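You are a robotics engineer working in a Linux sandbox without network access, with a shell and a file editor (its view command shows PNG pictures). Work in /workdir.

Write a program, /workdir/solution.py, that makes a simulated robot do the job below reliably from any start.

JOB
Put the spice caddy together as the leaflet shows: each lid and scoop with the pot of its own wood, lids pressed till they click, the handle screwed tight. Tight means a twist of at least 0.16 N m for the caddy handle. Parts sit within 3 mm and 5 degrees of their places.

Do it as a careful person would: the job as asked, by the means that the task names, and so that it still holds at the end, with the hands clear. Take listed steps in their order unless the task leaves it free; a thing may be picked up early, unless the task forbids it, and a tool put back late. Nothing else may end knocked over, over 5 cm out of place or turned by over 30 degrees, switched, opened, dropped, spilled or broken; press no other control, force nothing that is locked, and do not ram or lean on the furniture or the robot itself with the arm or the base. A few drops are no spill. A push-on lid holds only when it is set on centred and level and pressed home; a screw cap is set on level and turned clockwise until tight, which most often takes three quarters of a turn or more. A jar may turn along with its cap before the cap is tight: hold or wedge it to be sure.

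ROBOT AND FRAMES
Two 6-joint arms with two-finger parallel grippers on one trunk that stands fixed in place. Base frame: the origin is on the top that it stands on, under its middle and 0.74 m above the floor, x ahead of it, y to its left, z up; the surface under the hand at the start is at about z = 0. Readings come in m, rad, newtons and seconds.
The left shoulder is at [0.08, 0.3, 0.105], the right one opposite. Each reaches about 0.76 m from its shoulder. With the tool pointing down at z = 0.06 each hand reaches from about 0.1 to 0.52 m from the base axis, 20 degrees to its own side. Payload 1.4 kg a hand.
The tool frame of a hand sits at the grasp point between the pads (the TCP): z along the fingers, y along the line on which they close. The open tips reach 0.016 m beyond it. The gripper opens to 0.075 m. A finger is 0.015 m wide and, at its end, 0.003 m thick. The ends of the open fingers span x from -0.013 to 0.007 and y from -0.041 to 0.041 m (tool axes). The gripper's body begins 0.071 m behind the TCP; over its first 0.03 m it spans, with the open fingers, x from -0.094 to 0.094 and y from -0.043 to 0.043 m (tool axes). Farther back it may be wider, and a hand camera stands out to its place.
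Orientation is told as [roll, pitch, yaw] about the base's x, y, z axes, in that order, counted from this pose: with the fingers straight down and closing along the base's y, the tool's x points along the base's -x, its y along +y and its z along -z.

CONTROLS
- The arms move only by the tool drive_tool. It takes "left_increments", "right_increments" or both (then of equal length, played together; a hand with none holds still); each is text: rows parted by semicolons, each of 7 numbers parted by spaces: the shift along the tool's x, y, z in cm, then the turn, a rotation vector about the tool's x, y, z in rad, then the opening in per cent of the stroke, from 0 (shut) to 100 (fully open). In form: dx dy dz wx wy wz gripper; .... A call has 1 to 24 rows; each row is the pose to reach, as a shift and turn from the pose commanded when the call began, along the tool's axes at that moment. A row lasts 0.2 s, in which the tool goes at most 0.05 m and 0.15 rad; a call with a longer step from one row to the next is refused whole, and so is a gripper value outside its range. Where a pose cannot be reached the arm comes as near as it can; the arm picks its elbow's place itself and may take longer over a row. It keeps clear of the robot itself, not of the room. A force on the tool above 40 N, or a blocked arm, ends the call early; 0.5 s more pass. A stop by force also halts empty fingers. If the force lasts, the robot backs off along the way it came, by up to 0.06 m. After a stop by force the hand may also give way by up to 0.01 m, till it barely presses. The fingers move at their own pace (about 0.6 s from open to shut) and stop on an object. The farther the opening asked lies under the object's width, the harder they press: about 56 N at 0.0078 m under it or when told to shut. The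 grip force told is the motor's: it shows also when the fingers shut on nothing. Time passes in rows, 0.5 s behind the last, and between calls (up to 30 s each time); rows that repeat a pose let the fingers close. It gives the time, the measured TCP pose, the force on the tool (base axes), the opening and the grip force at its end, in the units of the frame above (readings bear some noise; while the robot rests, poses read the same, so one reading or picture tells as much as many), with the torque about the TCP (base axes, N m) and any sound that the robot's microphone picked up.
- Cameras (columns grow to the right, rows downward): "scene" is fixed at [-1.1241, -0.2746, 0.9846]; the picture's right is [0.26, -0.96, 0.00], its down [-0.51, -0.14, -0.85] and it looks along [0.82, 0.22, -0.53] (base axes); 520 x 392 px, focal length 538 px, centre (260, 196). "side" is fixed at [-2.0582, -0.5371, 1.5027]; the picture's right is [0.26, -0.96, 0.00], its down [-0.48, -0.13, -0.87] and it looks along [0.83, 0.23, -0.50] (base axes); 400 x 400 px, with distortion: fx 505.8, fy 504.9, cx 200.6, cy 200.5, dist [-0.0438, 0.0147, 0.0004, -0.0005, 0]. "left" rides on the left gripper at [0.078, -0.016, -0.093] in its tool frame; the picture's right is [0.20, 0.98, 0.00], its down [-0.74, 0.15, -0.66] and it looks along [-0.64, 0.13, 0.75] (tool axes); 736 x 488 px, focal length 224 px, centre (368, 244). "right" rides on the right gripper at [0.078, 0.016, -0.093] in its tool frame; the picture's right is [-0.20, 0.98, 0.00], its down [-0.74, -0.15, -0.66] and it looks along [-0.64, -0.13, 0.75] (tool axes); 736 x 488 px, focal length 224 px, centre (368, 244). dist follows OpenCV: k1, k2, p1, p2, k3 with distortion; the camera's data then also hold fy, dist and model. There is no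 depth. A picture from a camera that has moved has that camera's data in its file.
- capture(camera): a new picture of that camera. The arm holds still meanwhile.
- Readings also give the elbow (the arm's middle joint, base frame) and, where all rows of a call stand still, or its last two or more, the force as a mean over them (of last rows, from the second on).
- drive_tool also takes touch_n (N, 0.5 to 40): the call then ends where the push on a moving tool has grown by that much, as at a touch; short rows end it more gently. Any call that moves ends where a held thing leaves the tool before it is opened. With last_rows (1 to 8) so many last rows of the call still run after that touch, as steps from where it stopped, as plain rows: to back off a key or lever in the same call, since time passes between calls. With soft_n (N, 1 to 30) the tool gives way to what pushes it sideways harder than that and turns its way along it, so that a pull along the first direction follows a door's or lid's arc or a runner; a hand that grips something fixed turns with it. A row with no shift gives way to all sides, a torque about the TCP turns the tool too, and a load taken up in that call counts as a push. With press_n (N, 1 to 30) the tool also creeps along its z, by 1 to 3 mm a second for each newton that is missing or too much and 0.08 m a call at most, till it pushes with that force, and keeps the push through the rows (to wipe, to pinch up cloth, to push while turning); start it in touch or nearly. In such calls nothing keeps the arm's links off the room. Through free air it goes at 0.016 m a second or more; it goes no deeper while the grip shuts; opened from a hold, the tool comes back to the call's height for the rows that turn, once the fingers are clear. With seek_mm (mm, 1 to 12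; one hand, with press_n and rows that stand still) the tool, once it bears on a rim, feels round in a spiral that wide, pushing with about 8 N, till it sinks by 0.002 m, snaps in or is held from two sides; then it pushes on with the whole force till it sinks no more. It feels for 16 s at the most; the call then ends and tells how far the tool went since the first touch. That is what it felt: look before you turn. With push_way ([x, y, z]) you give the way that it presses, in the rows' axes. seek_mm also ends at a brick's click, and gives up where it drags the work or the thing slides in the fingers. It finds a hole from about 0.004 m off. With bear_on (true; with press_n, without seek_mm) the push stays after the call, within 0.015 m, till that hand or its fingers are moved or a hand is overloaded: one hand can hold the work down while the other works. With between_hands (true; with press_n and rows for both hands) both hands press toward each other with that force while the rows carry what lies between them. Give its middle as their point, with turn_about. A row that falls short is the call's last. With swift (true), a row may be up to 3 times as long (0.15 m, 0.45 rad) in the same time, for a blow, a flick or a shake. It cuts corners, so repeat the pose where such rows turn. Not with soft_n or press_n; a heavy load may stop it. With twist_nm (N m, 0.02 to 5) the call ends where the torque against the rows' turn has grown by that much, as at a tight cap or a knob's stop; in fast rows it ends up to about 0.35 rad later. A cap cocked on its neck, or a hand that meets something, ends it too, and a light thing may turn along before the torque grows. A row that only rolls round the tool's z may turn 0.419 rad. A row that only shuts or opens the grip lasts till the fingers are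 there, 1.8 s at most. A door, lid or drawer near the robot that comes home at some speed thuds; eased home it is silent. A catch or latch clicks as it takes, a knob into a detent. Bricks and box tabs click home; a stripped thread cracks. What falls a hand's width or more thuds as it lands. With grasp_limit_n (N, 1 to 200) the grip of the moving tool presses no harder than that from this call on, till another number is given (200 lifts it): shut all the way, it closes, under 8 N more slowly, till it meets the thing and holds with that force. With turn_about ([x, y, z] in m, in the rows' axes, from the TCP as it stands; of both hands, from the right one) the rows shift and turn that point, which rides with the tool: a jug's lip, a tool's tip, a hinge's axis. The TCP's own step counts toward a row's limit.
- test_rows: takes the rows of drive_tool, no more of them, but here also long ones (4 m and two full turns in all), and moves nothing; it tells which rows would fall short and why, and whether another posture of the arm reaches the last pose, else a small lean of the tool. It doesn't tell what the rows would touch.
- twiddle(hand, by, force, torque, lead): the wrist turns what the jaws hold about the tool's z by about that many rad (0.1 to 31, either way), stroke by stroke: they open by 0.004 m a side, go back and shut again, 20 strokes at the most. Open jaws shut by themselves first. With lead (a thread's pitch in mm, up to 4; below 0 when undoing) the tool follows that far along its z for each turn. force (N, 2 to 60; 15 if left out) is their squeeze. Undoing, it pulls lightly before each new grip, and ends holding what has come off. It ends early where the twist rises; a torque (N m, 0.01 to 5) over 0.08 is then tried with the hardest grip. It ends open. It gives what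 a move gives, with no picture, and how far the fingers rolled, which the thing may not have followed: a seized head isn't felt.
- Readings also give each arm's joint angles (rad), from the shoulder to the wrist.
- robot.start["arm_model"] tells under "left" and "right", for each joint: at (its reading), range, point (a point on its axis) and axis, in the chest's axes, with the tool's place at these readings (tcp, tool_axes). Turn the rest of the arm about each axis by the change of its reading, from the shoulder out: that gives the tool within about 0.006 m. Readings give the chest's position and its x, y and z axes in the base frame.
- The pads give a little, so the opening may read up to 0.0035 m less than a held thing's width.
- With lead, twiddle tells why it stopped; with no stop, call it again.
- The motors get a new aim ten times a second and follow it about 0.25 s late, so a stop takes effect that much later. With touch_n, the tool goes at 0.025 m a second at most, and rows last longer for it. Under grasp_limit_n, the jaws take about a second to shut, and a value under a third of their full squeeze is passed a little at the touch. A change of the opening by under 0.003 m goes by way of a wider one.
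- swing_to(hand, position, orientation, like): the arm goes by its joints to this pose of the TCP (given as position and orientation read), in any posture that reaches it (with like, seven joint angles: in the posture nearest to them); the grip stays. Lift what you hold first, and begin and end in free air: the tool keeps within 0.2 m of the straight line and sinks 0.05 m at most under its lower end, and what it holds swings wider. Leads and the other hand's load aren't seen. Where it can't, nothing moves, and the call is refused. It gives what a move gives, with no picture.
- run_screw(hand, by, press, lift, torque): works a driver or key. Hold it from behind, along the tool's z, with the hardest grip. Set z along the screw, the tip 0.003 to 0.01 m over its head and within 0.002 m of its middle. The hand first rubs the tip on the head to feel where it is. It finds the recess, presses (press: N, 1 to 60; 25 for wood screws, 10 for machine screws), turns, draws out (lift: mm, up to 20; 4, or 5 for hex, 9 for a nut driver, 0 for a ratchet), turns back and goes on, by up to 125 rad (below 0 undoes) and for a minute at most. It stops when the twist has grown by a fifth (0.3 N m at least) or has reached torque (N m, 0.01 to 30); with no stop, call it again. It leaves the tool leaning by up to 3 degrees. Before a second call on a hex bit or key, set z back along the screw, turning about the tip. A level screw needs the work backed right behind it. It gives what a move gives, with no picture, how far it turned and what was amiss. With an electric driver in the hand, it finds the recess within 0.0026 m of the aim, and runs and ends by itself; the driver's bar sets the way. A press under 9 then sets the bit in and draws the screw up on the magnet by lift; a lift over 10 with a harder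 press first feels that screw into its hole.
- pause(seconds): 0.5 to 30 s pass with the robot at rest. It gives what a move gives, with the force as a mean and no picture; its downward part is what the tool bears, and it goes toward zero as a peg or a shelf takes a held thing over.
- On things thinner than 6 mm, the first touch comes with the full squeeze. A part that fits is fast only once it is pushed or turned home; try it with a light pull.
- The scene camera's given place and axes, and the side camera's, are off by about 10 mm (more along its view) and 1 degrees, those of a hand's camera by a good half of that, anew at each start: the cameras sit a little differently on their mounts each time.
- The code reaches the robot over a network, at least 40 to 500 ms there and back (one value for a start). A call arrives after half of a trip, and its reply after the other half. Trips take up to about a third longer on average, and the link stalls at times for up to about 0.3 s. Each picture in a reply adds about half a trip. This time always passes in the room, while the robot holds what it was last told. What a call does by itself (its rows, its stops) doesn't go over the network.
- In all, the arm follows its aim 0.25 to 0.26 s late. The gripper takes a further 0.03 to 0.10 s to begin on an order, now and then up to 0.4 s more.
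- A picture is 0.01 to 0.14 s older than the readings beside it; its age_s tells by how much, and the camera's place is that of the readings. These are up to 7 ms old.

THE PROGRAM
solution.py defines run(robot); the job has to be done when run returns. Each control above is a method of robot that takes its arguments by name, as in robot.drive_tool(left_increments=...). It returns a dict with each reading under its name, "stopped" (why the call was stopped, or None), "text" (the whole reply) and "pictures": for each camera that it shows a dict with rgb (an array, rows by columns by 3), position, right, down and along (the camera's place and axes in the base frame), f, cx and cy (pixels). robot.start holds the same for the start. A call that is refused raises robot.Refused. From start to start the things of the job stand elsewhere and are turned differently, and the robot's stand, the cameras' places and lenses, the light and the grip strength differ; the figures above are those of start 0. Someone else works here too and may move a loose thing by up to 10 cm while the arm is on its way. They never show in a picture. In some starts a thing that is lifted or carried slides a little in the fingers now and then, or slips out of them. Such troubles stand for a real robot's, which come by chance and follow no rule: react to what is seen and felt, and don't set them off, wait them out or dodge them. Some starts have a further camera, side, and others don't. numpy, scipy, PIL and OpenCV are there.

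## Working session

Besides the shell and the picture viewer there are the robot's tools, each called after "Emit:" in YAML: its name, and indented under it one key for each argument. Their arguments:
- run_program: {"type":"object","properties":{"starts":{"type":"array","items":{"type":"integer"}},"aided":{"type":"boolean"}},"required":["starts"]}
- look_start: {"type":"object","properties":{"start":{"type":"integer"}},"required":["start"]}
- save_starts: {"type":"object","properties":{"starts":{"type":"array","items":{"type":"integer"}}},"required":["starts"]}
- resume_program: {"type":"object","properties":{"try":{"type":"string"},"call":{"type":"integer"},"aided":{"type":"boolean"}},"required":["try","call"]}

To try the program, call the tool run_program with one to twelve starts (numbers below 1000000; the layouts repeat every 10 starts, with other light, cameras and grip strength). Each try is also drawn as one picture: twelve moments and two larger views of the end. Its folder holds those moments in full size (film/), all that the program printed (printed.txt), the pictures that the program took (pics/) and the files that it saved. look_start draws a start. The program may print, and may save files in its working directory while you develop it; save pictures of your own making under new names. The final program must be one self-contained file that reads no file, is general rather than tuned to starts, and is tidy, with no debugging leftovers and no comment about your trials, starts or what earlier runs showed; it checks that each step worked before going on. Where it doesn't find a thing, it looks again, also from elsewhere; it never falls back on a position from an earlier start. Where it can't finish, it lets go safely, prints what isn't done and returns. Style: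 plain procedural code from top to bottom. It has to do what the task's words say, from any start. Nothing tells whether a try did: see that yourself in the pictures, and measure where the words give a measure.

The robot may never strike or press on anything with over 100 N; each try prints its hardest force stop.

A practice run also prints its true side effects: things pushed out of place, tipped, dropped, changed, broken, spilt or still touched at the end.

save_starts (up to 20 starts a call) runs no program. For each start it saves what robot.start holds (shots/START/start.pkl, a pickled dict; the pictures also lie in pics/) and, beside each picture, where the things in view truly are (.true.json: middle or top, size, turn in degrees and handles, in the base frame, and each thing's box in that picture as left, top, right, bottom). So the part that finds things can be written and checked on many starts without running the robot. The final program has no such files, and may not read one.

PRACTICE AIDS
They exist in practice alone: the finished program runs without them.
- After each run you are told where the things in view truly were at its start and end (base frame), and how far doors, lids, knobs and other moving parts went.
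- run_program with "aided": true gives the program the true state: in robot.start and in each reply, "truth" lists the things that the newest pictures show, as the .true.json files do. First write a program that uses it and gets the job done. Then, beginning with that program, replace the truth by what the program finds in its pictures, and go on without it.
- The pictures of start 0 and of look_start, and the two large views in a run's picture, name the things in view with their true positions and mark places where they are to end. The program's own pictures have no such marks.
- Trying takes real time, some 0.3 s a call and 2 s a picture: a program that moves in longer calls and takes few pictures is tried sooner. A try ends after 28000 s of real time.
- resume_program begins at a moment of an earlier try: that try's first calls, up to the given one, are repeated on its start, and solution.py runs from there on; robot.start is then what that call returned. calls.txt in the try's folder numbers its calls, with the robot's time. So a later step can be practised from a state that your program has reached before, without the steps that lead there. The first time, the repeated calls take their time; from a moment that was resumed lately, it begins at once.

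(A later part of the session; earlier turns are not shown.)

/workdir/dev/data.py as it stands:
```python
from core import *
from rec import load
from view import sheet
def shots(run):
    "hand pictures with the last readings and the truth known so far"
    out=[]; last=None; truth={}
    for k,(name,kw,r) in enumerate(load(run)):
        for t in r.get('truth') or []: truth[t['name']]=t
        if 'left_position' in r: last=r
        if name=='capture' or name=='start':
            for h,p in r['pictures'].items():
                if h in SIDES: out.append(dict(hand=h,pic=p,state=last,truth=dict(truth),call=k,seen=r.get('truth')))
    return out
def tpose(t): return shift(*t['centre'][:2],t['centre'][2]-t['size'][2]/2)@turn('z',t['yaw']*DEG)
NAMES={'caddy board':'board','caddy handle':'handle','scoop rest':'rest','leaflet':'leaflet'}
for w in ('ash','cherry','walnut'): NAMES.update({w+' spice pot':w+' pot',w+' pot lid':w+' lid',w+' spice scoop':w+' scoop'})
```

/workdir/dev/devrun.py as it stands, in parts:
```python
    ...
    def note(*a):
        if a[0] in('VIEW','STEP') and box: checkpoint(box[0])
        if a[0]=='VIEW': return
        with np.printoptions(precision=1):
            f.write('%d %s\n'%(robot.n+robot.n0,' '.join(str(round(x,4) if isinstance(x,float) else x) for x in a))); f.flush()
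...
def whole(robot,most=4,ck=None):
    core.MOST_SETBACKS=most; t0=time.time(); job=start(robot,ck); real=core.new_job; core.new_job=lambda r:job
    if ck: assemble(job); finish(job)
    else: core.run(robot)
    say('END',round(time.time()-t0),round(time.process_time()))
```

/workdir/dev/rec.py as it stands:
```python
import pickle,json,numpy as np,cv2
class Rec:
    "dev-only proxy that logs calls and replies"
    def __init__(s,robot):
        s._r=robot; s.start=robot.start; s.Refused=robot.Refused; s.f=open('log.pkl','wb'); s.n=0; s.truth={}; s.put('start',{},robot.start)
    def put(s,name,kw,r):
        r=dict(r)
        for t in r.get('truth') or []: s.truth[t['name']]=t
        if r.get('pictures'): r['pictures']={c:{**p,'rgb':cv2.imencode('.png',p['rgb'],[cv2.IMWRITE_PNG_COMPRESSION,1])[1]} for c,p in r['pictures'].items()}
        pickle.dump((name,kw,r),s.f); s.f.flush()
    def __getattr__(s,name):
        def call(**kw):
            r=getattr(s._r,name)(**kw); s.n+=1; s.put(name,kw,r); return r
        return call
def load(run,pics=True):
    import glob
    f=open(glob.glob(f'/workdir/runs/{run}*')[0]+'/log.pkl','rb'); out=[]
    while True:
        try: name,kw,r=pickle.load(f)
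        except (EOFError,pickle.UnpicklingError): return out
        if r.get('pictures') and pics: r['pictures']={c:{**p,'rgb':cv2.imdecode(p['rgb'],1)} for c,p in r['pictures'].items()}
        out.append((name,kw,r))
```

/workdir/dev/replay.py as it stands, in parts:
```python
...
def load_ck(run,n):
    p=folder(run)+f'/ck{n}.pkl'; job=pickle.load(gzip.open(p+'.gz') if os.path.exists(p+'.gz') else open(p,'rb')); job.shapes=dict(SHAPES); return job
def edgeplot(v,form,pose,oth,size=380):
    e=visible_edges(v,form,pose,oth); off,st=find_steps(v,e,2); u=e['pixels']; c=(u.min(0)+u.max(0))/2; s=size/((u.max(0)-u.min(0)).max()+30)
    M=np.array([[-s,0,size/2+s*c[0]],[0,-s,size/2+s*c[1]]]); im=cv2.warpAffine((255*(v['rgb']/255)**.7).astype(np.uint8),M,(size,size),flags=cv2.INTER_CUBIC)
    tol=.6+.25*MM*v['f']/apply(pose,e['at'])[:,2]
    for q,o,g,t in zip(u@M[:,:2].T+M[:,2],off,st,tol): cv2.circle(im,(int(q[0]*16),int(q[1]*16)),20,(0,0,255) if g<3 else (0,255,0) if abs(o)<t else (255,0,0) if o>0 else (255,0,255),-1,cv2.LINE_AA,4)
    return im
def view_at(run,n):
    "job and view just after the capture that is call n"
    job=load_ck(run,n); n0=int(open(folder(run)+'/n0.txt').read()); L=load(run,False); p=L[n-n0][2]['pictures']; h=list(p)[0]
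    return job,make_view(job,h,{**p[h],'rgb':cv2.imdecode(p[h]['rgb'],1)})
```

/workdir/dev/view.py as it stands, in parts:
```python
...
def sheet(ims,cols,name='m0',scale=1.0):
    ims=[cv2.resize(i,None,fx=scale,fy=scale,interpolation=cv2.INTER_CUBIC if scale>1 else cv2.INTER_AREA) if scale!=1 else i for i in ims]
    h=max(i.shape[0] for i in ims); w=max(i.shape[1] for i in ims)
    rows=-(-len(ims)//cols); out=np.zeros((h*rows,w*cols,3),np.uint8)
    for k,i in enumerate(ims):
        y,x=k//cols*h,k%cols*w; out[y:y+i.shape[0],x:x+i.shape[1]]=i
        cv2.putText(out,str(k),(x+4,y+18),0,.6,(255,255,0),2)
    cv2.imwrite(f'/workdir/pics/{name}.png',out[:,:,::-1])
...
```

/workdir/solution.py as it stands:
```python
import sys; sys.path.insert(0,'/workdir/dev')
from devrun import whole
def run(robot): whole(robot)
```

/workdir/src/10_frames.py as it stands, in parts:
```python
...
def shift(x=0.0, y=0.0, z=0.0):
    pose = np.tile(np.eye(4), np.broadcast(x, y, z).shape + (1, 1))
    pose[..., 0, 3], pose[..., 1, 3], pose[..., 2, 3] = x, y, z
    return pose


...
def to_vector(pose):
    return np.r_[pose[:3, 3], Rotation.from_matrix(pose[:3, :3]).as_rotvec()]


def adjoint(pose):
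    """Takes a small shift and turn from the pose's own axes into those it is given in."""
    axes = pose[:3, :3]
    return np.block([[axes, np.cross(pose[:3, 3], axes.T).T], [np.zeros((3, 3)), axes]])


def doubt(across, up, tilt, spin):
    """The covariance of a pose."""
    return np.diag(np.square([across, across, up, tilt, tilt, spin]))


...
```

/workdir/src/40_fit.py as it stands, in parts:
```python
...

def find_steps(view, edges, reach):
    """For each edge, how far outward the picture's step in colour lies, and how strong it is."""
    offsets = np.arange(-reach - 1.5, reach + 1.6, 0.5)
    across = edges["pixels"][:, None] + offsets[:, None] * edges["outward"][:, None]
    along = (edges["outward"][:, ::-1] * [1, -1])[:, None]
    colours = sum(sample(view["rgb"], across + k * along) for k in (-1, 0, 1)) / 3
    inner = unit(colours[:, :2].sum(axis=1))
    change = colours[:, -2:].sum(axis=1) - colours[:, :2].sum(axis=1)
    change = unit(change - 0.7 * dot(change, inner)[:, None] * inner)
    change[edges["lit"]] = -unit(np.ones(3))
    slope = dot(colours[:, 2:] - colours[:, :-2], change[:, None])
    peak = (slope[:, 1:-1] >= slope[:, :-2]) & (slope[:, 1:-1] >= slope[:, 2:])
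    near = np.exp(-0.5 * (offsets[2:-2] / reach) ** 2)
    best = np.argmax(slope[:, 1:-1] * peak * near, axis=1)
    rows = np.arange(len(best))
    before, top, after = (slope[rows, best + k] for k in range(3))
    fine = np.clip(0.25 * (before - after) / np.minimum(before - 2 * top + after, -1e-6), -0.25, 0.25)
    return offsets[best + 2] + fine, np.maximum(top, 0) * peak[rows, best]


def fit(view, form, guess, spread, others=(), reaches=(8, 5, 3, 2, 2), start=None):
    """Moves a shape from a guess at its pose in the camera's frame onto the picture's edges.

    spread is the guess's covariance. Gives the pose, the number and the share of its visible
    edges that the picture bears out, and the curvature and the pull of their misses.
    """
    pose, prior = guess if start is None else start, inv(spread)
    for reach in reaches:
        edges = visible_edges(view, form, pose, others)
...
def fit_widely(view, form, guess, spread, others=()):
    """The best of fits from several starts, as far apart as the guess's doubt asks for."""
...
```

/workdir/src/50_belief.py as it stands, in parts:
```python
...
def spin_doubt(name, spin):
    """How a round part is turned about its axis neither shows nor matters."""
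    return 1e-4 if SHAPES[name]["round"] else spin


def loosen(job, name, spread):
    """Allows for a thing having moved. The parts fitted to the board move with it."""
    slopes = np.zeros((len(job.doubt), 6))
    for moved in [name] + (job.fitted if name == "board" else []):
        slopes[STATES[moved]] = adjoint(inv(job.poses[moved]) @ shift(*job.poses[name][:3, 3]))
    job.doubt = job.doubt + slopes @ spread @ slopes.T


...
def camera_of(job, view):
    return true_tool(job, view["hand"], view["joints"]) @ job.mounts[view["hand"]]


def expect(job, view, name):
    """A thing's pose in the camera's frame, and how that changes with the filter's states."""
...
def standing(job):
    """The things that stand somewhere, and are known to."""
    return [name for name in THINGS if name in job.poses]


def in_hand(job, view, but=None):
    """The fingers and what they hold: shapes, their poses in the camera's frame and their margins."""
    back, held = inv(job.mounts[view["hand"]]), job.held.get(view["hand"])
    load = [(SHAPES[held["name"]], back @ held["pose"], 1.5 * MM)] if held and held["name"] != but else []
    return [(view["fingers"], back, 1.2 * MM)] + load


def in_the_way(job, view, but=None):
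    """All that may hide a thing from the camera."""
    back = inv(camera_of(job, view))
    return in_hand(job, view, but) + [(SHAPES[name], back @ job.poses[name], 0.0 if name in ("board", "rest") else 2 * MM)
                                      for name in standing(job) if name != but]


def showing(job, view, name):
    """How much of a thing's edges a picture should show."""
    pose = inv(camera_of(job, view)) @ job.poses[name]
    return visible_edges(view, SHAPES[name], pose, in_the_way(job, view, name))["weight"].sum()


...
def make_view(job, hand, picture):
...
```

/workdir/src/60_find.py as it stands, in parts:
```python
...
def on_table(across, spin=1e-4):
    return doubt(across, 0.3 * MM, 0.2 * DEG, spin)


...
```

```bash
cd /workdir; cat src/90_job.py src/95_run.py; cat dev/devrun.py dev/core.py dev/show.py dev/replay.py dev/check.py dev/n.sh dev/ed.py
```

```text
# ---------------------------------------------------------------- picking up and putting down

# How far a part is let into its place, or over it.
ENTRY = {"handle": 14 * MM, "pot": 8 * MM, "lid": 6.5 * MM, "scoop": 12 * MM}
HELD_DOUBT = np.diag(np.square([3 * MM, 0.7 * MM, 3 * MM, 2 * DEG, 6 * DEG, 2 * DEG]))


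def look_at(job, hand, name):
    """Takes a picture of a thing that may have been moved, and learns from all that it shows."""
    view = take_view(job, hand)
    plainest = max([name] + (job.fitted if name == "board" else []), key=lambda thing: showing(job, view, thing))
    for across in (1.5 * MM, 10 * MM):
        loosen(job, name, on_table(across, spin_doubt(name, across / 0.12)))
        if sight(job, view, plainest):
            return dict(view, seen=[plainest] + check_things(job, view, plainest))
    job.last_seen[name] = job.poses[name][:3, 3]
    raise Setback(f"the {name} is not where it was")


def lift(job, hand, tool):
    """Raises the tool to a pose, unless it turns out to drag the caddy along."""
    start, line = job.joints[hand], straight(job, hand, tool, 8 * MM)
    follow(job, hand, line[:3])
    note("lift", job.reply[hand + "_mean force"])
    if job.reply[hand + "_mean force"][2] < -5.5:
        follow(job, hand, [line[0], start], touching=True)
        raise Setback(f"the {hand} hand is caught")
    if len(line) > 3:
        follow(job, hand, line[3:])


def open_fingers(job, hand, opening):
    """Opens the fingers; where something is in their way, a little higher up."""
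    for _ in range(4):
        relax(job, hand)
        set_fingers(job, hand, opening)
        if job.reply[hand + "_opening"] > job.openings[hand] - 2.5 * MM:
            return
        set_fingers(job, hand, job.reply[hand + "_opening"] - 1 * MM)
        follow(job, hand, straight(job, hand, raised(true_tool(job, hand), 3 * MM)))
    raise Setback(f"the {hand} fingers do not open")


def pick(job, hand, name, grasp, spot):
    """Takes a part up that is bound for a spot, or for its place, and lifts it clear."""
    park(job, other_hand(hand))
    tool = stances(job, hand, name, job.poses[name], [grasp], True)[0][0]
    hold = inv(job.poses[name]) @ tool
    job.openings[hand] = min(STROKE, grasp["width"] + PICK_SPARE)
    travel(job, hand, joints_to_reach(job, hand, drawn_up(tool, HOVER)))
    for rises in ((30, 18), (8, 0)):
        look_at(job, hand, name)
        for rise in rises:
            nudge(job, hand, drawn_up(job.poses[name] @ hold, rise * MM), PAD)
    note("at grasp", to_vector(inv(job.poses[name] @ hold) @ true_tool(job, hand)) / [MM, MM, MM, DEG, DEG, DEG])
    set_fingers(job, hand, 0)
    note("gripped", name, job.reply[hand + "_opening"], grasp["width"], job.reply[hand + "_finger_force"])
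    if not -5 * MM < job.reply[hand + "_opening"] - grasp["width"] < 4 * MM:
        open_fingers(job, hand, grasp["width"] + PICK_SPARE)
        raise Setback(f"the fingers did not close on the {name} as they should")
    pose = inv(true_tool(job, hand)) @ job.poses.pop(name)
    job.held[hand] = {"name": name, "pose": shift(y=-apply(pose @ hold, PAD)[1]) @ pose, "spot": spot, "setbacks": 0}
    lift(job, hand, drawn_up(true_tool(job, hand), HOVER))
    measure_held(job, take_view(job, hand), True)


def measure_held(job, view, afresh=False):
    """Finds how the part lies in the fingers. It is taken to lie as before unless the picture clearly says otherwise."""
    hand = view["hand"]
    held = job.held[hand]
    form, guess, fingers = SHAPES[held["name"]], inv(job.mounts[hand]) @ held["pose"], in_hand(job, view, held["name"])
    lever = adjoint(inv(held["pose"]) @ shift(*PAD))
    spread = lever @ HELD_DOUBT @ lever.T
    seen = fit(view, form, guess, spread / 100, fingers, (2, 2))
    note("   held tight", round(seen["support"], 2), round(seen["count"]), to_vector(inv(guess) @ seen["pose"]) / [MM, MM, MM, DEG, DEG, DEG])
    if afresh or seen["support"] < 0.9:
        moved = fit_widely(view, form, guess, spread, fingers)
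        note("   held wide", round(moved["support"], 2), round(moved["count"]), to_vector(inv(guess) @ moved["pose"]) / [MM, MM, MM, DEG, DEG, DEG])
        if moved["support"] > seen["support"] + (0 if afresh else 0.1):
            seen = moved
    if seen["support"] < 0.5:
        raise Setback(f"the {held['name']} is not to be seen in the fingers")
    held["pose"] = job.mounts[hand] @ seen["pose"]


def held_pose(job, hand):
    return true_tool(job, hand) @ job.held[hand]["pose"]


def ease_to(job, hand, pose, touching=False):
    """Eases the held part toward a pose."""
    held = job.held[hand]["pose"]
    nudge(job, hand, pose @ inv(held), held[:3, 3], touching)


def stance_with_load(job, hand, pose):
    """The best pose of the tool for having the held part at a pose, and what speaks against it."""
    held = job.held[hand]
    grasp = {"pose": inv(held["pose"]), "width": job.reply[hand + "_opening"]}
    return [result[0] for result in stances(job, hand, held["name"], pose, [grasp], False)]


def carry(job, hand, pose, rise):
    """Carries the held part to above a pose; gives that pose, turned as it suits the arm if the part is round."""
    held = job.held[hand]
    tool, cost = stance_with_load(job, hand, pose)
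    if not np.isfinite(cost):
        held["setbacks"] += 2
        raise Setback(f"the {held['name']} cannot be put down as it is held")
    travel(job, hand, joints_to_reach(job, hand, raised(tool, rise)))
    return tool @ held["pose"]


def place_of(job, name):
    """The pose in which a part belongs: a lid on its pot, anything else on the board."""
    if SHAPES[name]["kind"] != "lid":
        return job.poses["board"] @ PLACES[name]
    pot = name.replace("lid", "pot")
    return shift(*(job.poses[pot] @ inv(PLACES[pot]) @ PLACES[name])[:3, 3])


def line_up(job, hand, name):
    """Brings the held part to just above its place; gives its pose in that place."""
    entry = ENTRY[SHAPES[name]["kind"]]
    spin = inv(place_of(job, name)) @ carry(job, hand, place_of(job, name), entry + 25 * MM)
    for rises in ((18, 12), (7, 3), (10, 6, 3), (10, 6, 3)):
        measure_held(job, look_at(job, hand, "board"))
        seat = place_of(job, name) @ spin
        for rise in rises:
            ease_to(job, hand, raised(seat, entry + rise * MM))
        miss = to_vector(inv(seat) @ held_pose(job, hand))
        note("line up", miss / [MM, MM, MM, DEG, DEG, DEG])
        if rises[-1] == 3 and norm(miss[:2]) < 1.2 * MM:
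            break
    return seat


def lower(job, hand, seat, depth):
    """Lowers the held part onto its seat, aiming a little deeper; gives how far above the seat it has come to rest."""
    follow(job, hand, straight(job, hand, raised(seat, -depth) @ inv(job.held[hand]["pose"]), 4 * MM), touching=True)
    miss = to_vector(inv(seat) @ held_pose(job, hand))
    note("lowered", miss / [MM, MM, MM, DEG, DEG, DEG])
    return miss[2]


def let_go(job, hand, pose, on=None):
    """Stops pressing, opens the fingers a little, and rises clear of the part."""
    open_fingers(job, hand, job.reply[hand + "_opening"] + PLACE_SPARE)
    name = job.held.pop(hand)["name"]
    believe(job, name, pose, doubt(1.5 * MM, 1.5 * MM, 2 * DEG, spin_doubt(name, 3 * DEG)), on)
    lift(job, hand, raised(true_tool(job, hand), HOVER))


def handy_spot(job, hand):
    """A free spot nearby where the held part can be put down as it is held."""
    spots = free_spots(job, job.held[hand]["name"], held_pose(job, hand)[:3, 3])
    if not spots:
        raise Setback("there is no free spot on the table")
    return min(spots, key=lambda spot: stance_with_load(job, hand, spot)[1])


def put_aside(job, hand, spot):
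    """Stands the held part on the table."""
    seat = carry(job, hand, spot, 25 * MM)
    view = take_view(job, hand)
    measure_held(job, view)
    check_things(job, view)
    lower(job, hand, seat, 4 * MM)
    job.detours.append(job.held[hand]["name"])
    let_go(job, hand, shift(*(held_pose(job, hand) - seat)[:2, 3]) @ spot)


# ---------------------------------------------------------------- putting the caddy together

TIGHT = 0.27      # N m beyond the twist that the loose handle takes
THREAD = 1.25 * MM
MOST_SETBACKS = 20


def press_lid(job, hand, name):
    """Presses the lid straight down, ever harder, until it clicks."""
    point = job.held[hand]["pose"][:3, 3]
    for force in (6, 10, 14, 18, 23, 28):
        follow(job, hand, [bearing_down(job, hand, job.joints[hand], point, force)], 3, True)
        note("press", force, job.reply[hand + "_mean force"], job.heard[-1])
        if "snap" in " ".join(job.heard):
            return
    raise Setback(f"the {name} did not click")


def stroke_range(job, hand, seat, grip):
    """The angles about the stud between which the arm can carry its grip on the handle."""
    angles = np.arange(-12, 13) * 10 * DEG
    blocked = ~np.isfinite(stance_costs(job, hand, "handle", seat @ turn("z", angles) @ grip, 32 * MM, False))
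    return (max([-2.2, *angles[blocked & (angles < 0)]]) + 10 * DEG, min([2.2, *angles[blocked & (angles > 0)]]) - 10 * DEG)


def screw_handle(job, hand, seat):
    """Turns the handle down its stud, stroke by stroke, until it is tight."""
    grip = inv(job.held[hand]["pose"])
    height = (inv(seat) @ held_pose(job, hand))[2, 3]
    last, first = stroke_range(job, hand, seat, grip)
    note("strokes", last / DEG, first / DEG, height / MM)
    angle, turned, tightened, twists, gain = 0.0, 0.0, 0.0, [0.05], 0.0

    def way(start, end):
        angles = np.linspace(start, end, 2 + int(abs(end - start) / 0.12))[1:]
        return joints_to_reach(job, hand, raised(seat, height - THREAD * min(turned / 2 / np.pi, 4)) @ turn("z", angles) @ grip)

    while gain < TIGHT:
        if turned > 7 * 2 * np.pi or tightened > 35 * DEG:
            raise Setback("the handle does not get tight")
        if angle < last + 2 * DEG:
            open_fingers(job, hand, 46 * MM)
            follow(job, hand, way(angle, first))
            set_fingers(job, hand, 0)
            angle = first
        step = min(np.clip(TIGHT + 0.05 - gain, 3 * DEG, 20 * DEG), angle - last)
        force = 4 if gain < 0.08 else 10
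        follow(job, hand, [bearing_down(job, hand, joints, PAD, force) for joints in way(angle, angle - step)], 0, True)
        angle, turned = angle - step, turned + step
        twists.append(job.reply[hand + "_torque"][2])
        gain = twists[-1] - np.median(twists)
        tightened += step * (gain > 0.15)
        note("turned", round(turned / DEG), twists[-1], (inv(seat) @ held_pose(job, hand))[:3, 3] / MM)


def misplacement(job, name):
    """How far a part is from its place, as a share of what is allowed."""
    miss = inv(place_of(job, name)) @ job.poses[name]
    angle = tilt_of(miss) if SHAPES[name]["round"] else norm(to_vector(miss)[3:])
    note("placed", name, to_vector(miss) / [MM, MM, MM, DEG, DEG, DEG])
    return max(norm(miss[:3, 3]) / (3 * MM), angle / (5 * DEG))


def fit_part(job, hand, name):
    """Puts the held part into its place, makes it fast, and checks it."""
    kind = SHAPES[name]["kind"]
    seat = line_up(job, hand, name)
    job.heard.clear()
    gap = lower(job, hand, seat, {"handle": -2, "lid": 0}.get(kind, 3) * MM)
    if gap > {"handle": 9, "pot": 4.5, "lid": 5, "scoop": 6}[kind] * MM:
        raise Setback(f"the {name} did not go into its place")
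    if kind == "handle":
        screw_handle(job, hand, seat)
    if kind == "lid":
        press_lid(job, hand, name)
    let_go(job, hand, place_of(job, name), "board")
    job.fitted.append(name)
    if name not in look_at(job, hand, "board")["seen"] or misplacement(job, name) > 1:
        job.fitted.remove(name)
        raise Setback(f"the {name} does not sit in its place")


def advance(job, name):
    """Brings a part into its place, or to where it can be taken there from."""
    for needed in ["board"] + [name] * (not job.held):
        if needed not in job.poses:
            search(job, needed)
    if not job.held:
        hand, grasp, spot = plan_move(job, name, place_of(job, name))
        pick(job, hand, name, grasp, spot)
    [(hand, held)] = job.held.items()
    if held["setbacks"] > 2:
        put_aside(job, hand, handy_spot(job, hand))
    elif held["spot"] is not None:
        put_aside(job, hand, held["spot"])
    else:
        fit_part(job, hand, name)


def recover(job):
    """After a setback: notes a part that has left the fingers, lifts the hands clear, and drops what is no longer so."""
    for hand in SIDES:
        if hand in job.held:
            job.held[hand]["setbacks"] += 1
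            relax(job, hand)
            if job.reply[hand + "_opening"] < 4 * MM:
                job.last_seen[job.held[hand]["name"]] = held_pose(job, hand)[:3, 3]
                del job.held[hand]
        for rise in (0.05, 0.03, 0.015):
            joints = joints_to_reach(job, hand, raised(true_tool(job, hand), rise))
            if true_tool(job, hand)[2, 3] < 0.16 and leeway(joints) > 0.03:
                drive(job, hand, np.linspace(job.joints[hand], joints, 6)[1:])
                break
    for name in job.last_seen:
        forget(job, name)


def assemble(job):
    setbacks = 0
    for name in PLACES:
        while name not in job.fitted and setbacks < MOST_SETBACKS and job.detours.count(name) < 6:
            note("STEP", name)
            try:
                advance(job, name)
            except Setback as setback:
                print(f"Trying again: {setback}.")
                note("SETBACK", setback)
                setbacks += 1
                recover(job)


def finish(job):
    """Puts down whatever is still held, draws both hands clear, and tells what is not done."""
    for hand in SIDES:
        try:
            if hand in job.held:
                put_aside(job, hand, handy_spot(job, hand))
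            park(job, hand)
        except Setback as setback:
            print(f"While finishing, {setback}.")
    undone = [name for name in PLACES if name not in job.fitted]
    print("Not done: " + ", ".join(undone) + "." if undone else "The caddy is put together.")


def run(robot):
    job = new_job(robot)
    try:
        take_stock(job, get_ready(job))
        assemble(job)
    except Setback as setback:
        print(f"Giving up: {setback}.")
    finish(job)
"dev helpers: logging, checkpoints"
import core
from core import *
from rec import Rec
import pickle,os,traceback,gzip,time
def start(robot,ck=None):
    robot=Rec(robot); f=open('notes.txt','w'); box=[]
    def note(*a):
        if a[0] in('VIEW','STEP') and box: checkpoint(box[0])
        if a[0]=='VIEW': return
        with np.printoptions(precision=1):
            f.write('%d %s\n'%(robot.n+robot.n0,' '.join(str(round(x,4) if isinstance(x,float) else x) for x in a))); f.flush()
    core.note=note; robot.n0=0
    if ck:
        job=pickle.load(gzip.open(glob.glob(f'/workdir/runs/{ck[0]}*')[0]+f'/ck{ck[1]}.pkl.gz','rb')); robot.n0=ck[1]; job.robot=robot
        for k,v in vars(new_job(type('R',(),{'start':job.reply}))).items(): hasattr(job,k) or setattr(job,k,v)
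    else: job=new_job(robot)
    open('n0.txt','w').write(str(robot.n0)); box.append(job)
    return job
def checkpoint(job,tag=''):
    r,p=job.robot,job.reply; job.robot=None; job.reply={k:v for k,v in p.items() if k!='pictures'}
    with gzip.open(f'ck{r.n+r.n0}.pkl.gz','wb',compresslevel=1) as f: pickle.dump(job,f)
    job.robot,job.reply=r,p
    if tag: core.note('CHECKPOINT',tag)
def say(*a): core.note(*a)
def told(job): return job.reply['text'].split('chest axes')[1][60:].replace('\n','|')
def truth(job,*names): 
    t=job.robot.truth; return str([(t[n]['centre'],t[n]['yaw'],t[n]['tilt']) for n in names if n in t])
def whole(robot,most=4,ck=None):
    core.MOST_SETBACKS=most; t0=time.time(); job=start(robot,ck); real=core.new_job; core.new_job=lambda r:job
    if ck: assemble(job); finish(job)
    else: core.run(robot)
    say('END',round(time.time()-t0),round(time.process_time()))
import glob
NOTES=[]
def note(*a): NOTES.append(' '.join(str(x) for x in a))
for _f in sorted(glob.glob('/workdir/src/[0-9]*.py')): exec(compile(open(_f).read(),_f,'exec'))
np.set_printoptions(precision=4,suppress=True,linewidth=170,legacy='1.25')
"python show.py run call[,name,name] ... : picture with the believed edges before learning, after a fit (name!)"
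from replay import *
def draw(job,v,names,crop=True):
    s=2 if crop else 1; im=cv2.resize((255*(v['rgb']/255)**.75).astype(np.uint8),None,fx=s,fy=s,interpolation=cv2.INTER_CUBIC); h=v['hand']
    for n in names:
        if h in job.held and job.held[h]['name']==n: P=inv(job.mounts[h])@job.held[h]['pose']; oth=in_the_way(job,v)[:1]; c=(0,255,255)
        elif n in job.poses: P=expect(job,v,n)[0]; oth=in_the_way(job,v,n); c=(0,255,0)
        else: continue
        for q in visible_edges(v,SHAPES[n],P,oth)['pixels']: cv2.circle(im,(int((q[0]+.5)*s*16-8),int((q[1]+.5)*s*16-8)),12,c,-1,cv2.LINE_AA,4)
    im=im[::-1,::-1]
    return (im[260:760,480:980] if crop else im).copy()
if __name__=='__main__':
    ims=[]; crop='w' not in sys.argv
    for a in sys.argv[2:]:
        if a=='w': continue
        job,v=view_at(sys.argv[1],int(a)); ims.append(draw(job,v,THINGS,crop))
    sheet(ims,3 if crop else 2)
"offline: job state of a run at a call, and its picture"
from data import *
import pickle,gzip,os,sys
def folder(run): return sorted(glob.glob(f'/workdir/runs/{run}*'))[0]
def load_ck(run,n):
    p=folder(run)+f'/ck{n}.pkl'; job=pickle.load(gzip.open(p+'.gz') if os.path.exists(p+'.gz') else open(p,'rb')); job.shapes=dict(SHAPES); return job
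def edgeplot(v,form,pose,oth,size=380):
    e=visible_edges(v,form,pose,oth); off,st=find_steps(v,e,2); u=e['pixels']; c=(u.min(0)+u.max(0))/2; s=size/((u.max(0)-u.min(0)).max()+30)
    M=np.array([[-s,0,size/2+s*c[0]],[0,-s,size/2+s*c[1]]]); im=cv2.warpAffine((255*(v['rgb']/255)**.7).astype(np.uint8),M,(size,size),flags=cv2.INTER_CUBIC)
    tol=.6+.25*MM*v['f']/apply(pose,e['at'])[:,2]
    for q,o,g,t in zip(u@M[:,:2].T+M[:,2],off,st,tol): cv2.circle(im,(int(q[0]*16),int(q[1]*16)),20,(0,0,255) if g<3 else (0,255,0) if abs(o)<t else (255,0,0) if o>0 else (255,0,255),-1,cv2.LINE_AA,4)
    return im
def view_at(run,n):
    "job and view just after the capture that is call n"
    job=load_ck(run,n); n0=int(open(folder(run)+'/n0.txt').read()); L=load(run,False); p=L[n-n0][2]['pictures']; h=list(p)[0]
    return job,make_view(job,h,{**p[h],'rgb':cv2.imdecode(p[h]['rgb'],1)})
"python check.py run : true misplacements at the end of aided runs, and what moved when"
from data import *
import sys,os
Z={'handle':.076,'pot':.0365,'lid':.0713,'scoop':.0243}
for d in sorted(glob.glob(f'/workdir/runs/{sys.argv[1]}*')):
    T={}
    for n,kw,r in load(os.path.basename(d),False):
        for t in r.get('truth') or []:
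            if t['name'] in NAMES: T[NAMES[t['name']]]=t
    out=[]
    if 'board' in T:
      B=tpose(T['board'])
      for n,P in PLACES.items():
        if n not in T: out.append(n+' unseen'); continue
        t=T[n]; e=np.r_[(np.array(t['centre'])-(B@P)[:3,3])[:2],t['centre'][2]-Z[SHAPES[n]['kind']]]*1000; a=(t['yaw']-T['board']['yaw']+180)%360-180 if 'scoop' in n else 0
        if norm(e)>2.2 or abs(a)>3 or t['tilt']>2: out.append(f'{n} {e.round()} yaw {a} tilt {t["tilt"]}')
    N=open(d+'/notes.txt').read().splitlines()
    print(os.path.basename(d),out or 'OK',N[-1][:60],'|','; '.join(x.replace('SETBACK ','')[:70] for x in N if 'SETBACK' in x))
#!/bin/bash
# brief notes of a run
f=$(ls -d /workdir/runs/$1* | head -1)/notes.txt
grep -v "drive\|  see\|blob\|found\|travel\|held tight\|held wide\|turned\|at grasp" $f | cut -c1-${2:-130}
def sub(f,a,b):
    f='/workdir/src/'+[x for x in __import__('os').listdir('/workdir/src') if x.startswith(str(f))][0]
    s=open(f).read(); assert a in s,(f,a); open(f,'w').write(s.replace(a,b))
def cut(f,a,b,new=''):
    f='/workdir/src/'+[x for x in __import__('os').listdir('/workdir/src') if x.startswith(str(f))][0]
    s=open(f).read(); i=s.index(a); j=s.index(b,i) if b else len(s); open(f,'w').write(s[:i]+new+s[j:])
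```

```bash
cd /workdir; cat > dev/build.py <<'EOF'
"python build.py [out] : concatenate src into one file, without the note(...) lines"
import glob,re,sys,ast
s=open('/workdir/src/00_head.txt').read()
for f in sorted(glob.glob('/workdir/src/[0-9]*.py')):
    s+=''.join(l for l in open(f) if not re.match(r'\s*note\(',l))
assert 'note(' not in s; ast.parse(s)
open(sys.argv[1] if len(sys.argv)>1 else '/workdir/solution.py','w').write(s); print(len(s.splitlines()),'lines')
EOF
cat > src/00_head.txt <<'EOF'
"""Puts the spice caddy together: the handle screwed on, then the pots, their lids and the scoops.

The hand cameras survey the table, and the known shapes of the things are fitted to the edges in
the pictures. The same fits tell how far the arms' readings are off. Each part is looked at again
before it is taken, in the fingers, over its place and after it is let go; a step that does not
work out is tried anew.
"""
EOF
cat > dev/wrap.sh <<'EOF'
#!/bin/bash
# wrap.sh [most] [run call] : make solution.py the dev wrapper
ck=None; [ -n "$2" ] && ck="('$2',$3)"
printf "import sys; sys.path.insert(0,'/workdir/dev')\nfrom devrun import whole\ndef run(robot): whole(robot,${1:-8},$ck)\n" > /workdir/solution.py
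EOF
chmod +x dev/wrap.sh; python dev/build.py /tmp/s.py; grep -n "SETBACK\|STEP\|see ash lid" runs/021_start35*/notes.txt | sed -n 1,60p | cut -c1-150
```

```text
1723 lines
94:24    see ash lid 0.4 14 1.2 [-1.3 -2.9 -0.1  0.   0.   0. ]
110:24    see ash lid 1.0 20 1.2 [-3.1 -0.3  0.  -0.   0.  -0. ]
131:24    see ash lid 1.0 20 1.2 [-0.3  0.8  0.5 -0.   0.  -0. ]
139:24    see ash lid 0.89 34 1.0 [-0.2  0.4  0.4 -0.   0.1 -0. ]
144:24    see ash lid 0.96 61 0.8 [-0.1  0.2  0.3 -0.   0.1 -0. ]
149:24 STEP handle
415:172    see ash lid 0.81 55 1.2 [ 0.  -0.9 -0.2  0.2  0.1  0.1]
419:172 STEP ash pot
443:186    see ash lid 0.79 50 0.9 [-0.2 -0.8 -0.7  0.1 -0.1  0.1]
453:189    see ash lid 0.78 51 1.2 [ 0.4 -0.6 -0.7  0.1 -0.1  0.1]
472:197    see ash lid 0.84 51 1.3 [-0.9  0.3  0.4  0.   0.  -0.1]
476:197 STEP cherry pot
533:222 STEP walnut pot
589:246 STEP ash lid
593:248    see ash lid 0.73 50 2.2 [ 1.5 -3.3 -3.   0.4  0.2 -0.1]
602:251    see ash lid 0.56 38 1.2 [ 0.1 -1.3 -0.7  0.1  0.   0. ]
603:251    see ash lid 0.57 38 1.1 [ 0.2 -1.6 -0.8  0.2  0.1  0. ]
604:251 SETBACK the ash lid is not where it was
606:252 STEP ash lid
618:256    see ash lid 0.72 48 2.4 [ 3.5 -3.1 -1.3  0.3  0.1  0. ]
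627:259    see ash lid 0.6 39 1.1 [ 0.4 -1.1 -0.6  0.1  0.1  0. ]
628:259    see ash lid 0.58 38 1.0 [ 0.5 -1.4 -0.7  0.2  0.1  0. ]
629:259 SETBACK the ash lid is not where it was
631:260 STEP ash lid
656:268    see ash lid 0.77 49 2.3 [-0.7 -4.4 -1.7  0.3  0.1  0. ]
665:271    see ash lid 0.54 34 1.0 [ 0.9 -0.8 -0.5  0.1  0.   0. ]
666:271    see ash lid 0.61 38 1.7 [14.8  7.8 -0.  -0.   0.  -0. ]
667:271 SETBACK the ash lid is not where it was
669:272 STEP ash lid
683:276    see ash lid 0.76 51 2.3 [-0.8 -4.3 -2.7  0.4  0.2 -0. ]
692:279    see ash lid 0.48 31 1.4 [ 1.9 -0.5 -0.5  0.1  0.   0. ]
693:279    see ash lid 0.52 33 1.0 [ 2.2 -0.7 -0.8  0.2  0.1  0. ]
694:279 SETBACK the ash lid is not where it was
```

```bash
cd /workdir/dev; export OMP_NUM_THREADS=1 OPENBLAS_NUM_THREADS=1; python show.py 021_start35 251 259 271 279 w
```

```text
(no output)
```

View /workdir/pics/m0.png

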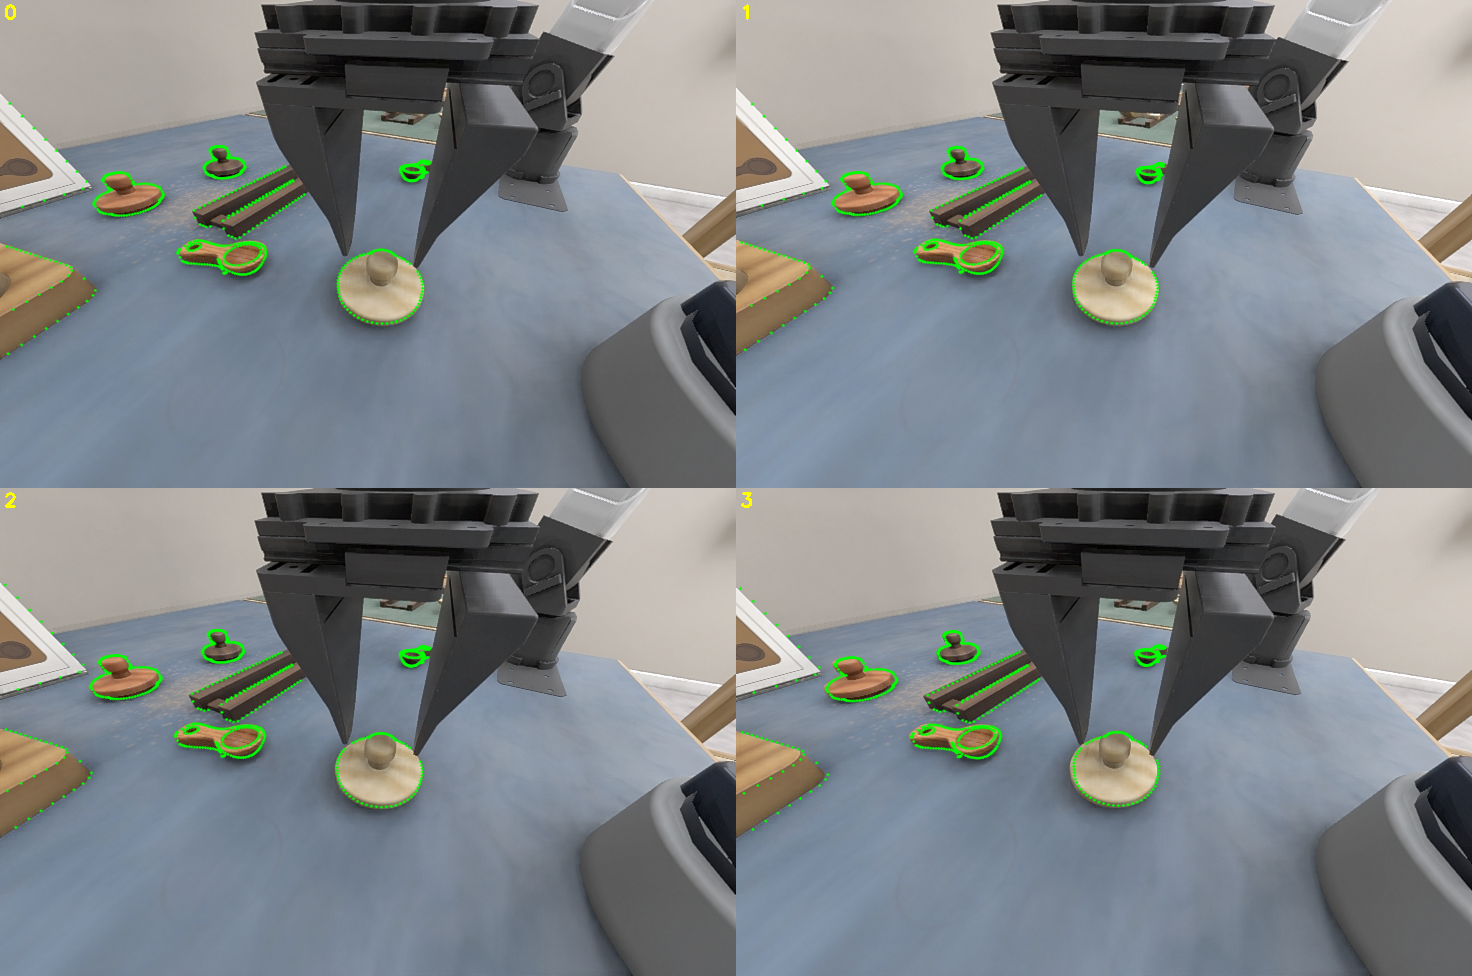

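```bash
cd /workdir/dev; export OMP_NUM_THREADS=1 OPENBLAS_NUM_THREADS=1; cat > ep.py <<'EOF'
"python ep.py run call:name ... : edge plots after a wide fit"
from replay import *
ims=[]
for a in sys.argv[2:]:
    c,n=a.split(':'); n=n.replace('_',' '); job,v=view_at(sys.argv[1],int(c)); h=v['hand']
    if h in job.held and job.held[h]['name']==n:
        held=job.held[h]; P=inv(job.mounts[h])@held['pose']; oth=in_hand(job,v,n); lever=adjoint(inv(held['pose'])@shift(*PAD)); S=lever@HELD_DOUBT@lever.T
    else:
        loosen(job,n,on_table(1.5*MM,spin_doubt(n,.0125))); P,sl=expect(job,v,n); oth=in_the_way(job,v,n); S=sl@job.doubt@sl.T+SHAPE_DOUBT
    s=fit_widely(v,SHAPES[n],P,S,oth); print(a,round(s['support'],2),round(s['count']),(to_vector(inv(P)@s['pose'])/[MM,MM,MM,DEG,DEG,DEG]).round(1),'sd',(np.sqrt(np.diag(S))/[MM,MM,MM,DEG,DEG,DEG]).round(1))
    ims.append(edgeplot(v,SHAPES[n],s['pose'],oth))
sheet(ims,4)
EOF
python ep.py 021_start35 248:ash_lid 251:ash_lid 259:ash_lid 279:ash_lid; grep -n "^2\(48\|51\) " ../runs/021_start35*/notes.txt | cut -c1-140
```

```text
248:ash_lid 0.73 50 [ 1.5 -3.3 -3.   0.4  0.2 -0.1] sd [2.5 2.4 2.3 0.5 0.5 0.5]
251:ash_lid 0.56 38 [ 0.1 -1.3 -0.7  0.1  0.   0. ] sd [1.6 1.7 0.8 0.4 0.4 0.4]
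259:ash_lid 0.6 39 [ 0.4 -1.1 -0.6  0.1  0.1  0. ] sd [1.6 1.7 0.8 0.4 0.4 0.4]
279:ash_lid 0.48 31 [ 1.9 -0.5 -0.5  0.1  0.   0. ] sd [1.6 1.7 0.8 0.4 0.4 0.4]
593:248    see ash lid 0.73 50 2.2 [ 1.5 -3.3 -3.   0.4  0.2 -0.1]
594:248    see cherry scoop 0.8 83 1.8 [-1.5 -1.   1.3  0.1  0.4  0.3]
595:248    see rest 0.93 94 0.6 [ 0.2  0.1  0.5 -0.1  0.1  0. ]
596:248    see cherry lid 0.9 54 0.4 [ 0.1 -0.2 -0.  -0.   0.1 -0. ]
597:248    see board 1.0 52 0.6 [ 0.2  0.   0.1  0.1  0.1 -0.1]
598:248    see walnut scoop 0.73 35 2.3 [ 0.1  1.7  1.8  0.1  0.2 -0.1]
599:248    see walnut lid 0.97 38 0.4 [-0.  -0.1  0.1 -0.   0.  -0. ]
602:251    see ash lid 0.56 38 1.2 [ 0.1 -1.3 -0.7  0.1  0.   0. ]
603:251    see ash lid 0.57 38 1.1 [ 0.2 -1.6 -0.8  0.2  0.1  0. ]
604:251 SETBACK the ash lid is not where it was
```

View /workdir/pics/m0.png

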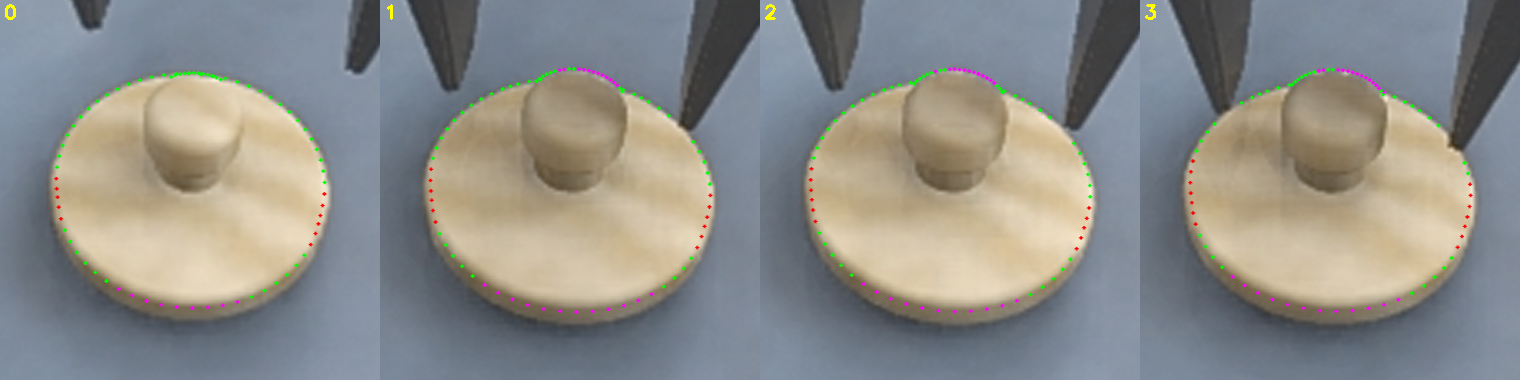

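```bash
cd /workdir/dev; export OMP_NUM_THREADS=1 OPENBLAS_NUM_THREADS=1; nproc; cat data.py; cat > mkbench.py <<'EOF'
"collect fit problems from runs into bench.pkl"
from replay import *
import re
out=[]
for run in sys.argv[1:]:
  for d in sorted(glob.glob(f'/workdir/runs/{run}*')):
    r=os.path.basename(d); L=load(r,False); n0=int(open(d+'/n0.txt').read())
    for p in glob.glob(d+'/ck*.gz'):
        n=int(re.findall(r'ck(\d+)',p)[0])
        if n<=24 or L[n-n0][0]!='capture': continue
        job=load_ck(r,n); pic=L[n-n0][2]['pictures']; h=list(pic)[0]; rgb=cv2.imdecode(pic[h]['rgb'],1); v=make_view(job,h,{**pic[h],'rgb':rgb}); cam=camera_of(job,v)[:3,3]; probs=[]
        for nm in standing(job):
            if nm!='leaflet' and norm(job.poses[nm][:3,3]-cam)<.24 and showing(job,v,nm)>30:
                d0=job.doubt; loosen(job,nm,on_table(1.5*MM,spin_doubt(nm,.0125))); P,sl=expect(job,v,nm); S=sl@job.doubt@sl.T+SHAPE_DOUBT; job.doubt=d0
                probs.append((nm,'fitted' if nm in job.fitted else 'loose',P,S))
        if h in job.held:
            held=job.held[h]; lever=adjoint(inv(held['pose'])@shift(*PAD)); probs.append((held['name'],'held',inv(job.mounts[h])@held['pose'],lever@HELD_DOUBT@lever.T))
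        job.shapes=None; out.append((r,n,job,{**pic[h]},h,probs))
pickle.dump(out,open('/tmp/bench.pkl','wb')); print(len(out),sum(len(o[-1]) for o in out))
EOF
python mkbench.py 021 020 019; ls ../runs
```

```text
1
from core import *
from rec import load
from view import sheet
def shots(run):
    "hand pictures with the last readings and the truth known so far"
    out=[]; last=None; truth={}
    for k,(name,kw,r) in enumerate(load(run)):
        for t in r.get('truth') or []: truth[t['name']]=t
        if 'left_position' in r: last=r
        if name=='capture' or name=='start':
            for h,p in r['pictures'].items():
                if h in SIDES: out.append(dict(hand=h,pic=p,state=last,truth=dict(truth),call=k,seen=r.get('truth')))
    return out
def tpose(t): return shift(*t['centre'][:2],t['centre'][2]-t['size'][2]/2)@turn('z',t['yaw']*DEG)
NAMES={'caddy board':'board','caddy handle':'handle','scoop rest':'rest','leaflet':'leaflet'}
for w in ('ash','cherry','walnut'): NAMES.update({w+' spice pot':w+' pot',w+' pot lid':w+' lid',w+' spice scoop':w+' scoop'})
273 631
002_start4
003_start4
004_start4
005_start4
006_start20
006_start21
006_start22
006_start23
006_start24
006_start25
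006_start26
006_start27
006_start28
006_start29
007_start31
008_start31
009_start31
010_start31
011_start31
012_start31
012_start42
013_start31
014_start31
015_start31
016_start31
017_start31
018_start31
019_start31
020_start31
021_start32
021_start33
021_start34
021_start35
```

```bash
cd /workdir/dev; export OMP_NUM_THREADS=1 OPENBLAS_NUM_THREADS=1; cat > bench.py <<'EOF'
from replay import *
import core,collections,time
B=pickle.load(open('/tmp/bench.pkl','rb'))
def problems():
    for r,n,job,pic,h,probs in B:
        v=make_view(job,h,{**pic,'rgb':cv2.imdecode(pic['rgb'],1)})
        for nm,st,P,S in probs: yield r,n,job,v,nm,st,P,S,(in_hand(job,v,nm) if st=='held' else in_the_way(job,v,nm))
def bench(tag='',quiet=False):
    R=collections.defaultdict(list); t=time.time(); res=[]
    for r,n,job,v,nm,st,P,S,oth in problems():
        s=core.fit_widely(v,SHAPES[nm],P,S,oth); R[SHAPES[nm]['kind'],st].append(s['support']); res.append((r,n,nm,st,s['support'],s.get('strain',0),to_vector(inv(P)@s['pose'])))
    a=np.array([x[4] for x in res]); print(tag,'mean %.3f  <0.7: %d  <0.8: %d  strain %.2f  t %.0f'%(a.mean(),(a<.7).sum(),(a<.8).sum(),np.mean([min(x[5],4) for x in res]),time.time()-t))
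    if not quiet: print('  '+'; '.join('%s %s n%d %.2f/%d'%(*k,len(x),np.mean(x),(np.array(x)<.7).sum()) for k,x in sorted(R.items())))
    return res
def plot(sel,cols=5):
    ims=[]
    for r,n,job,v,nm,st,P,S,oth in problems():
        if (r,n,nm) in sel:
            s=core.fit_widely(v,SHAPES[nm],P,S,oth); im=edgeplot(v,SHAPES[nm],s['pose'],oth,300); cv2.putText(im,f"{r[-2:]} {n} {nm} {st} {s['support']:.2f}",(25,14),0,.45,(255,255,0),1); ims.append(im)
    sheet(ims,cols)
EOF
cat > t2.py <<'EOF'
from bench import *
import inspect
src=open('/workdir/src/40_fit.py').read(); src=src[src.index('def find_steps'):src.index('def fit(')]
res=bench('base')
for k in (.85,.95):
    exec(src.replace('0.7 * dot(change','%s * dot(change'%k),vars(core)); bench(str(k))
EOF
python t2.py
```

```text
base mean 0.919  <0.7: 17  <0.8: 51  strain 0.67  t 38
  board loose n95 0.95/2; handle fitted n95 0.94/1; handle held n12 0.93/0; handle loose n7 0.98/0; lid fitted n52 0.96/0; lid held n25 0.95/0; lid loose n27 0.87/4; pot fitted n68 0.91/0; pot held n48 0.90/2; pot loose n37 0.92/1; rest loose n19 0.97/0; scoop fitted n33 0.85/3; scoop held n47 0.85/4; scoop loose n66 0.90/0
0.85 mean 0.920  <0.7: 15  <0.8: 49  strain 0.69  t 37
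  board loose n95 0.95/1; handle fitted n95 0.94/1; handle held n12 0.93/0; handle loose n7 0.98/0; lid fitted n52 0.96/0; lid held n25 0.96/0; lid loose n27 0.91/2; pot fitted n68 0.90/0; pot held n48 0.89/2; pot loose n37 0.92/1; rest loose n19 0.96/0; scoop fitted n33 0.84/4; scoop held n47 0.85/4; scoop loose n66 0.91/0
0.95 mean 0.915  <0.7: 12  <0.8: 51  strain 0.75  t 43
  board loose n95 0.94/1; handle fitted n95 0.93/1; handle held n12 0.93/0; handle loose n7 0.97/0; lid fitted n52 0.94/0; lid held n25 0.96/0; lid loose n27 0.96/0; pot fitted n68 0.90/1; pot held n48 0.88/2; pot loose n37 0.91/1; rest loose n19 0.96/0; scoop fitted n33 0.82/4; scoop held n47 0.85/2; scoop loose n66 0.91/0
```

```bash
cd /workdir/dev; export OMP_NUM_THREADS=1 OPENBLAS_NUM_THREADS=1; cat > t2.py <<'EOF'
from bench import *
src=open('/workdir/src/40_fit.py').read(); src=src[src.index('def find_steps'):src.index('def fit(')]
exec(src.replace('0.7 * dot(change','(0.95 if reach > 2 else 0.75) * dot(change'),vars(core)); res=bench('mix')
res.sort(key=lambda x:x[4]); plot({x[:3] for x in res[:20]})
EOF
python t2.py
```

```text
mix mean 0.924  <0.7: 12  <0.8: 42  strain 0.67  t 36
  board loose n95 0.95/1; handle fitted n95 0.94/1; handle held n12 0.93/0; handle loose n7 0.99/0; lid fitted n52 0.96/0; lid held n25 0.95/0; lid loose n27 0.97/0; pot fitted n68 0.91/0; pot held n48 0.89/2; pot loose n37 0.92/1; rest loose n19 0.97/0; scoop fitted n33 0.84/3; scoop held n47 0.85/4; scoop loose n66 0.91/0
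```

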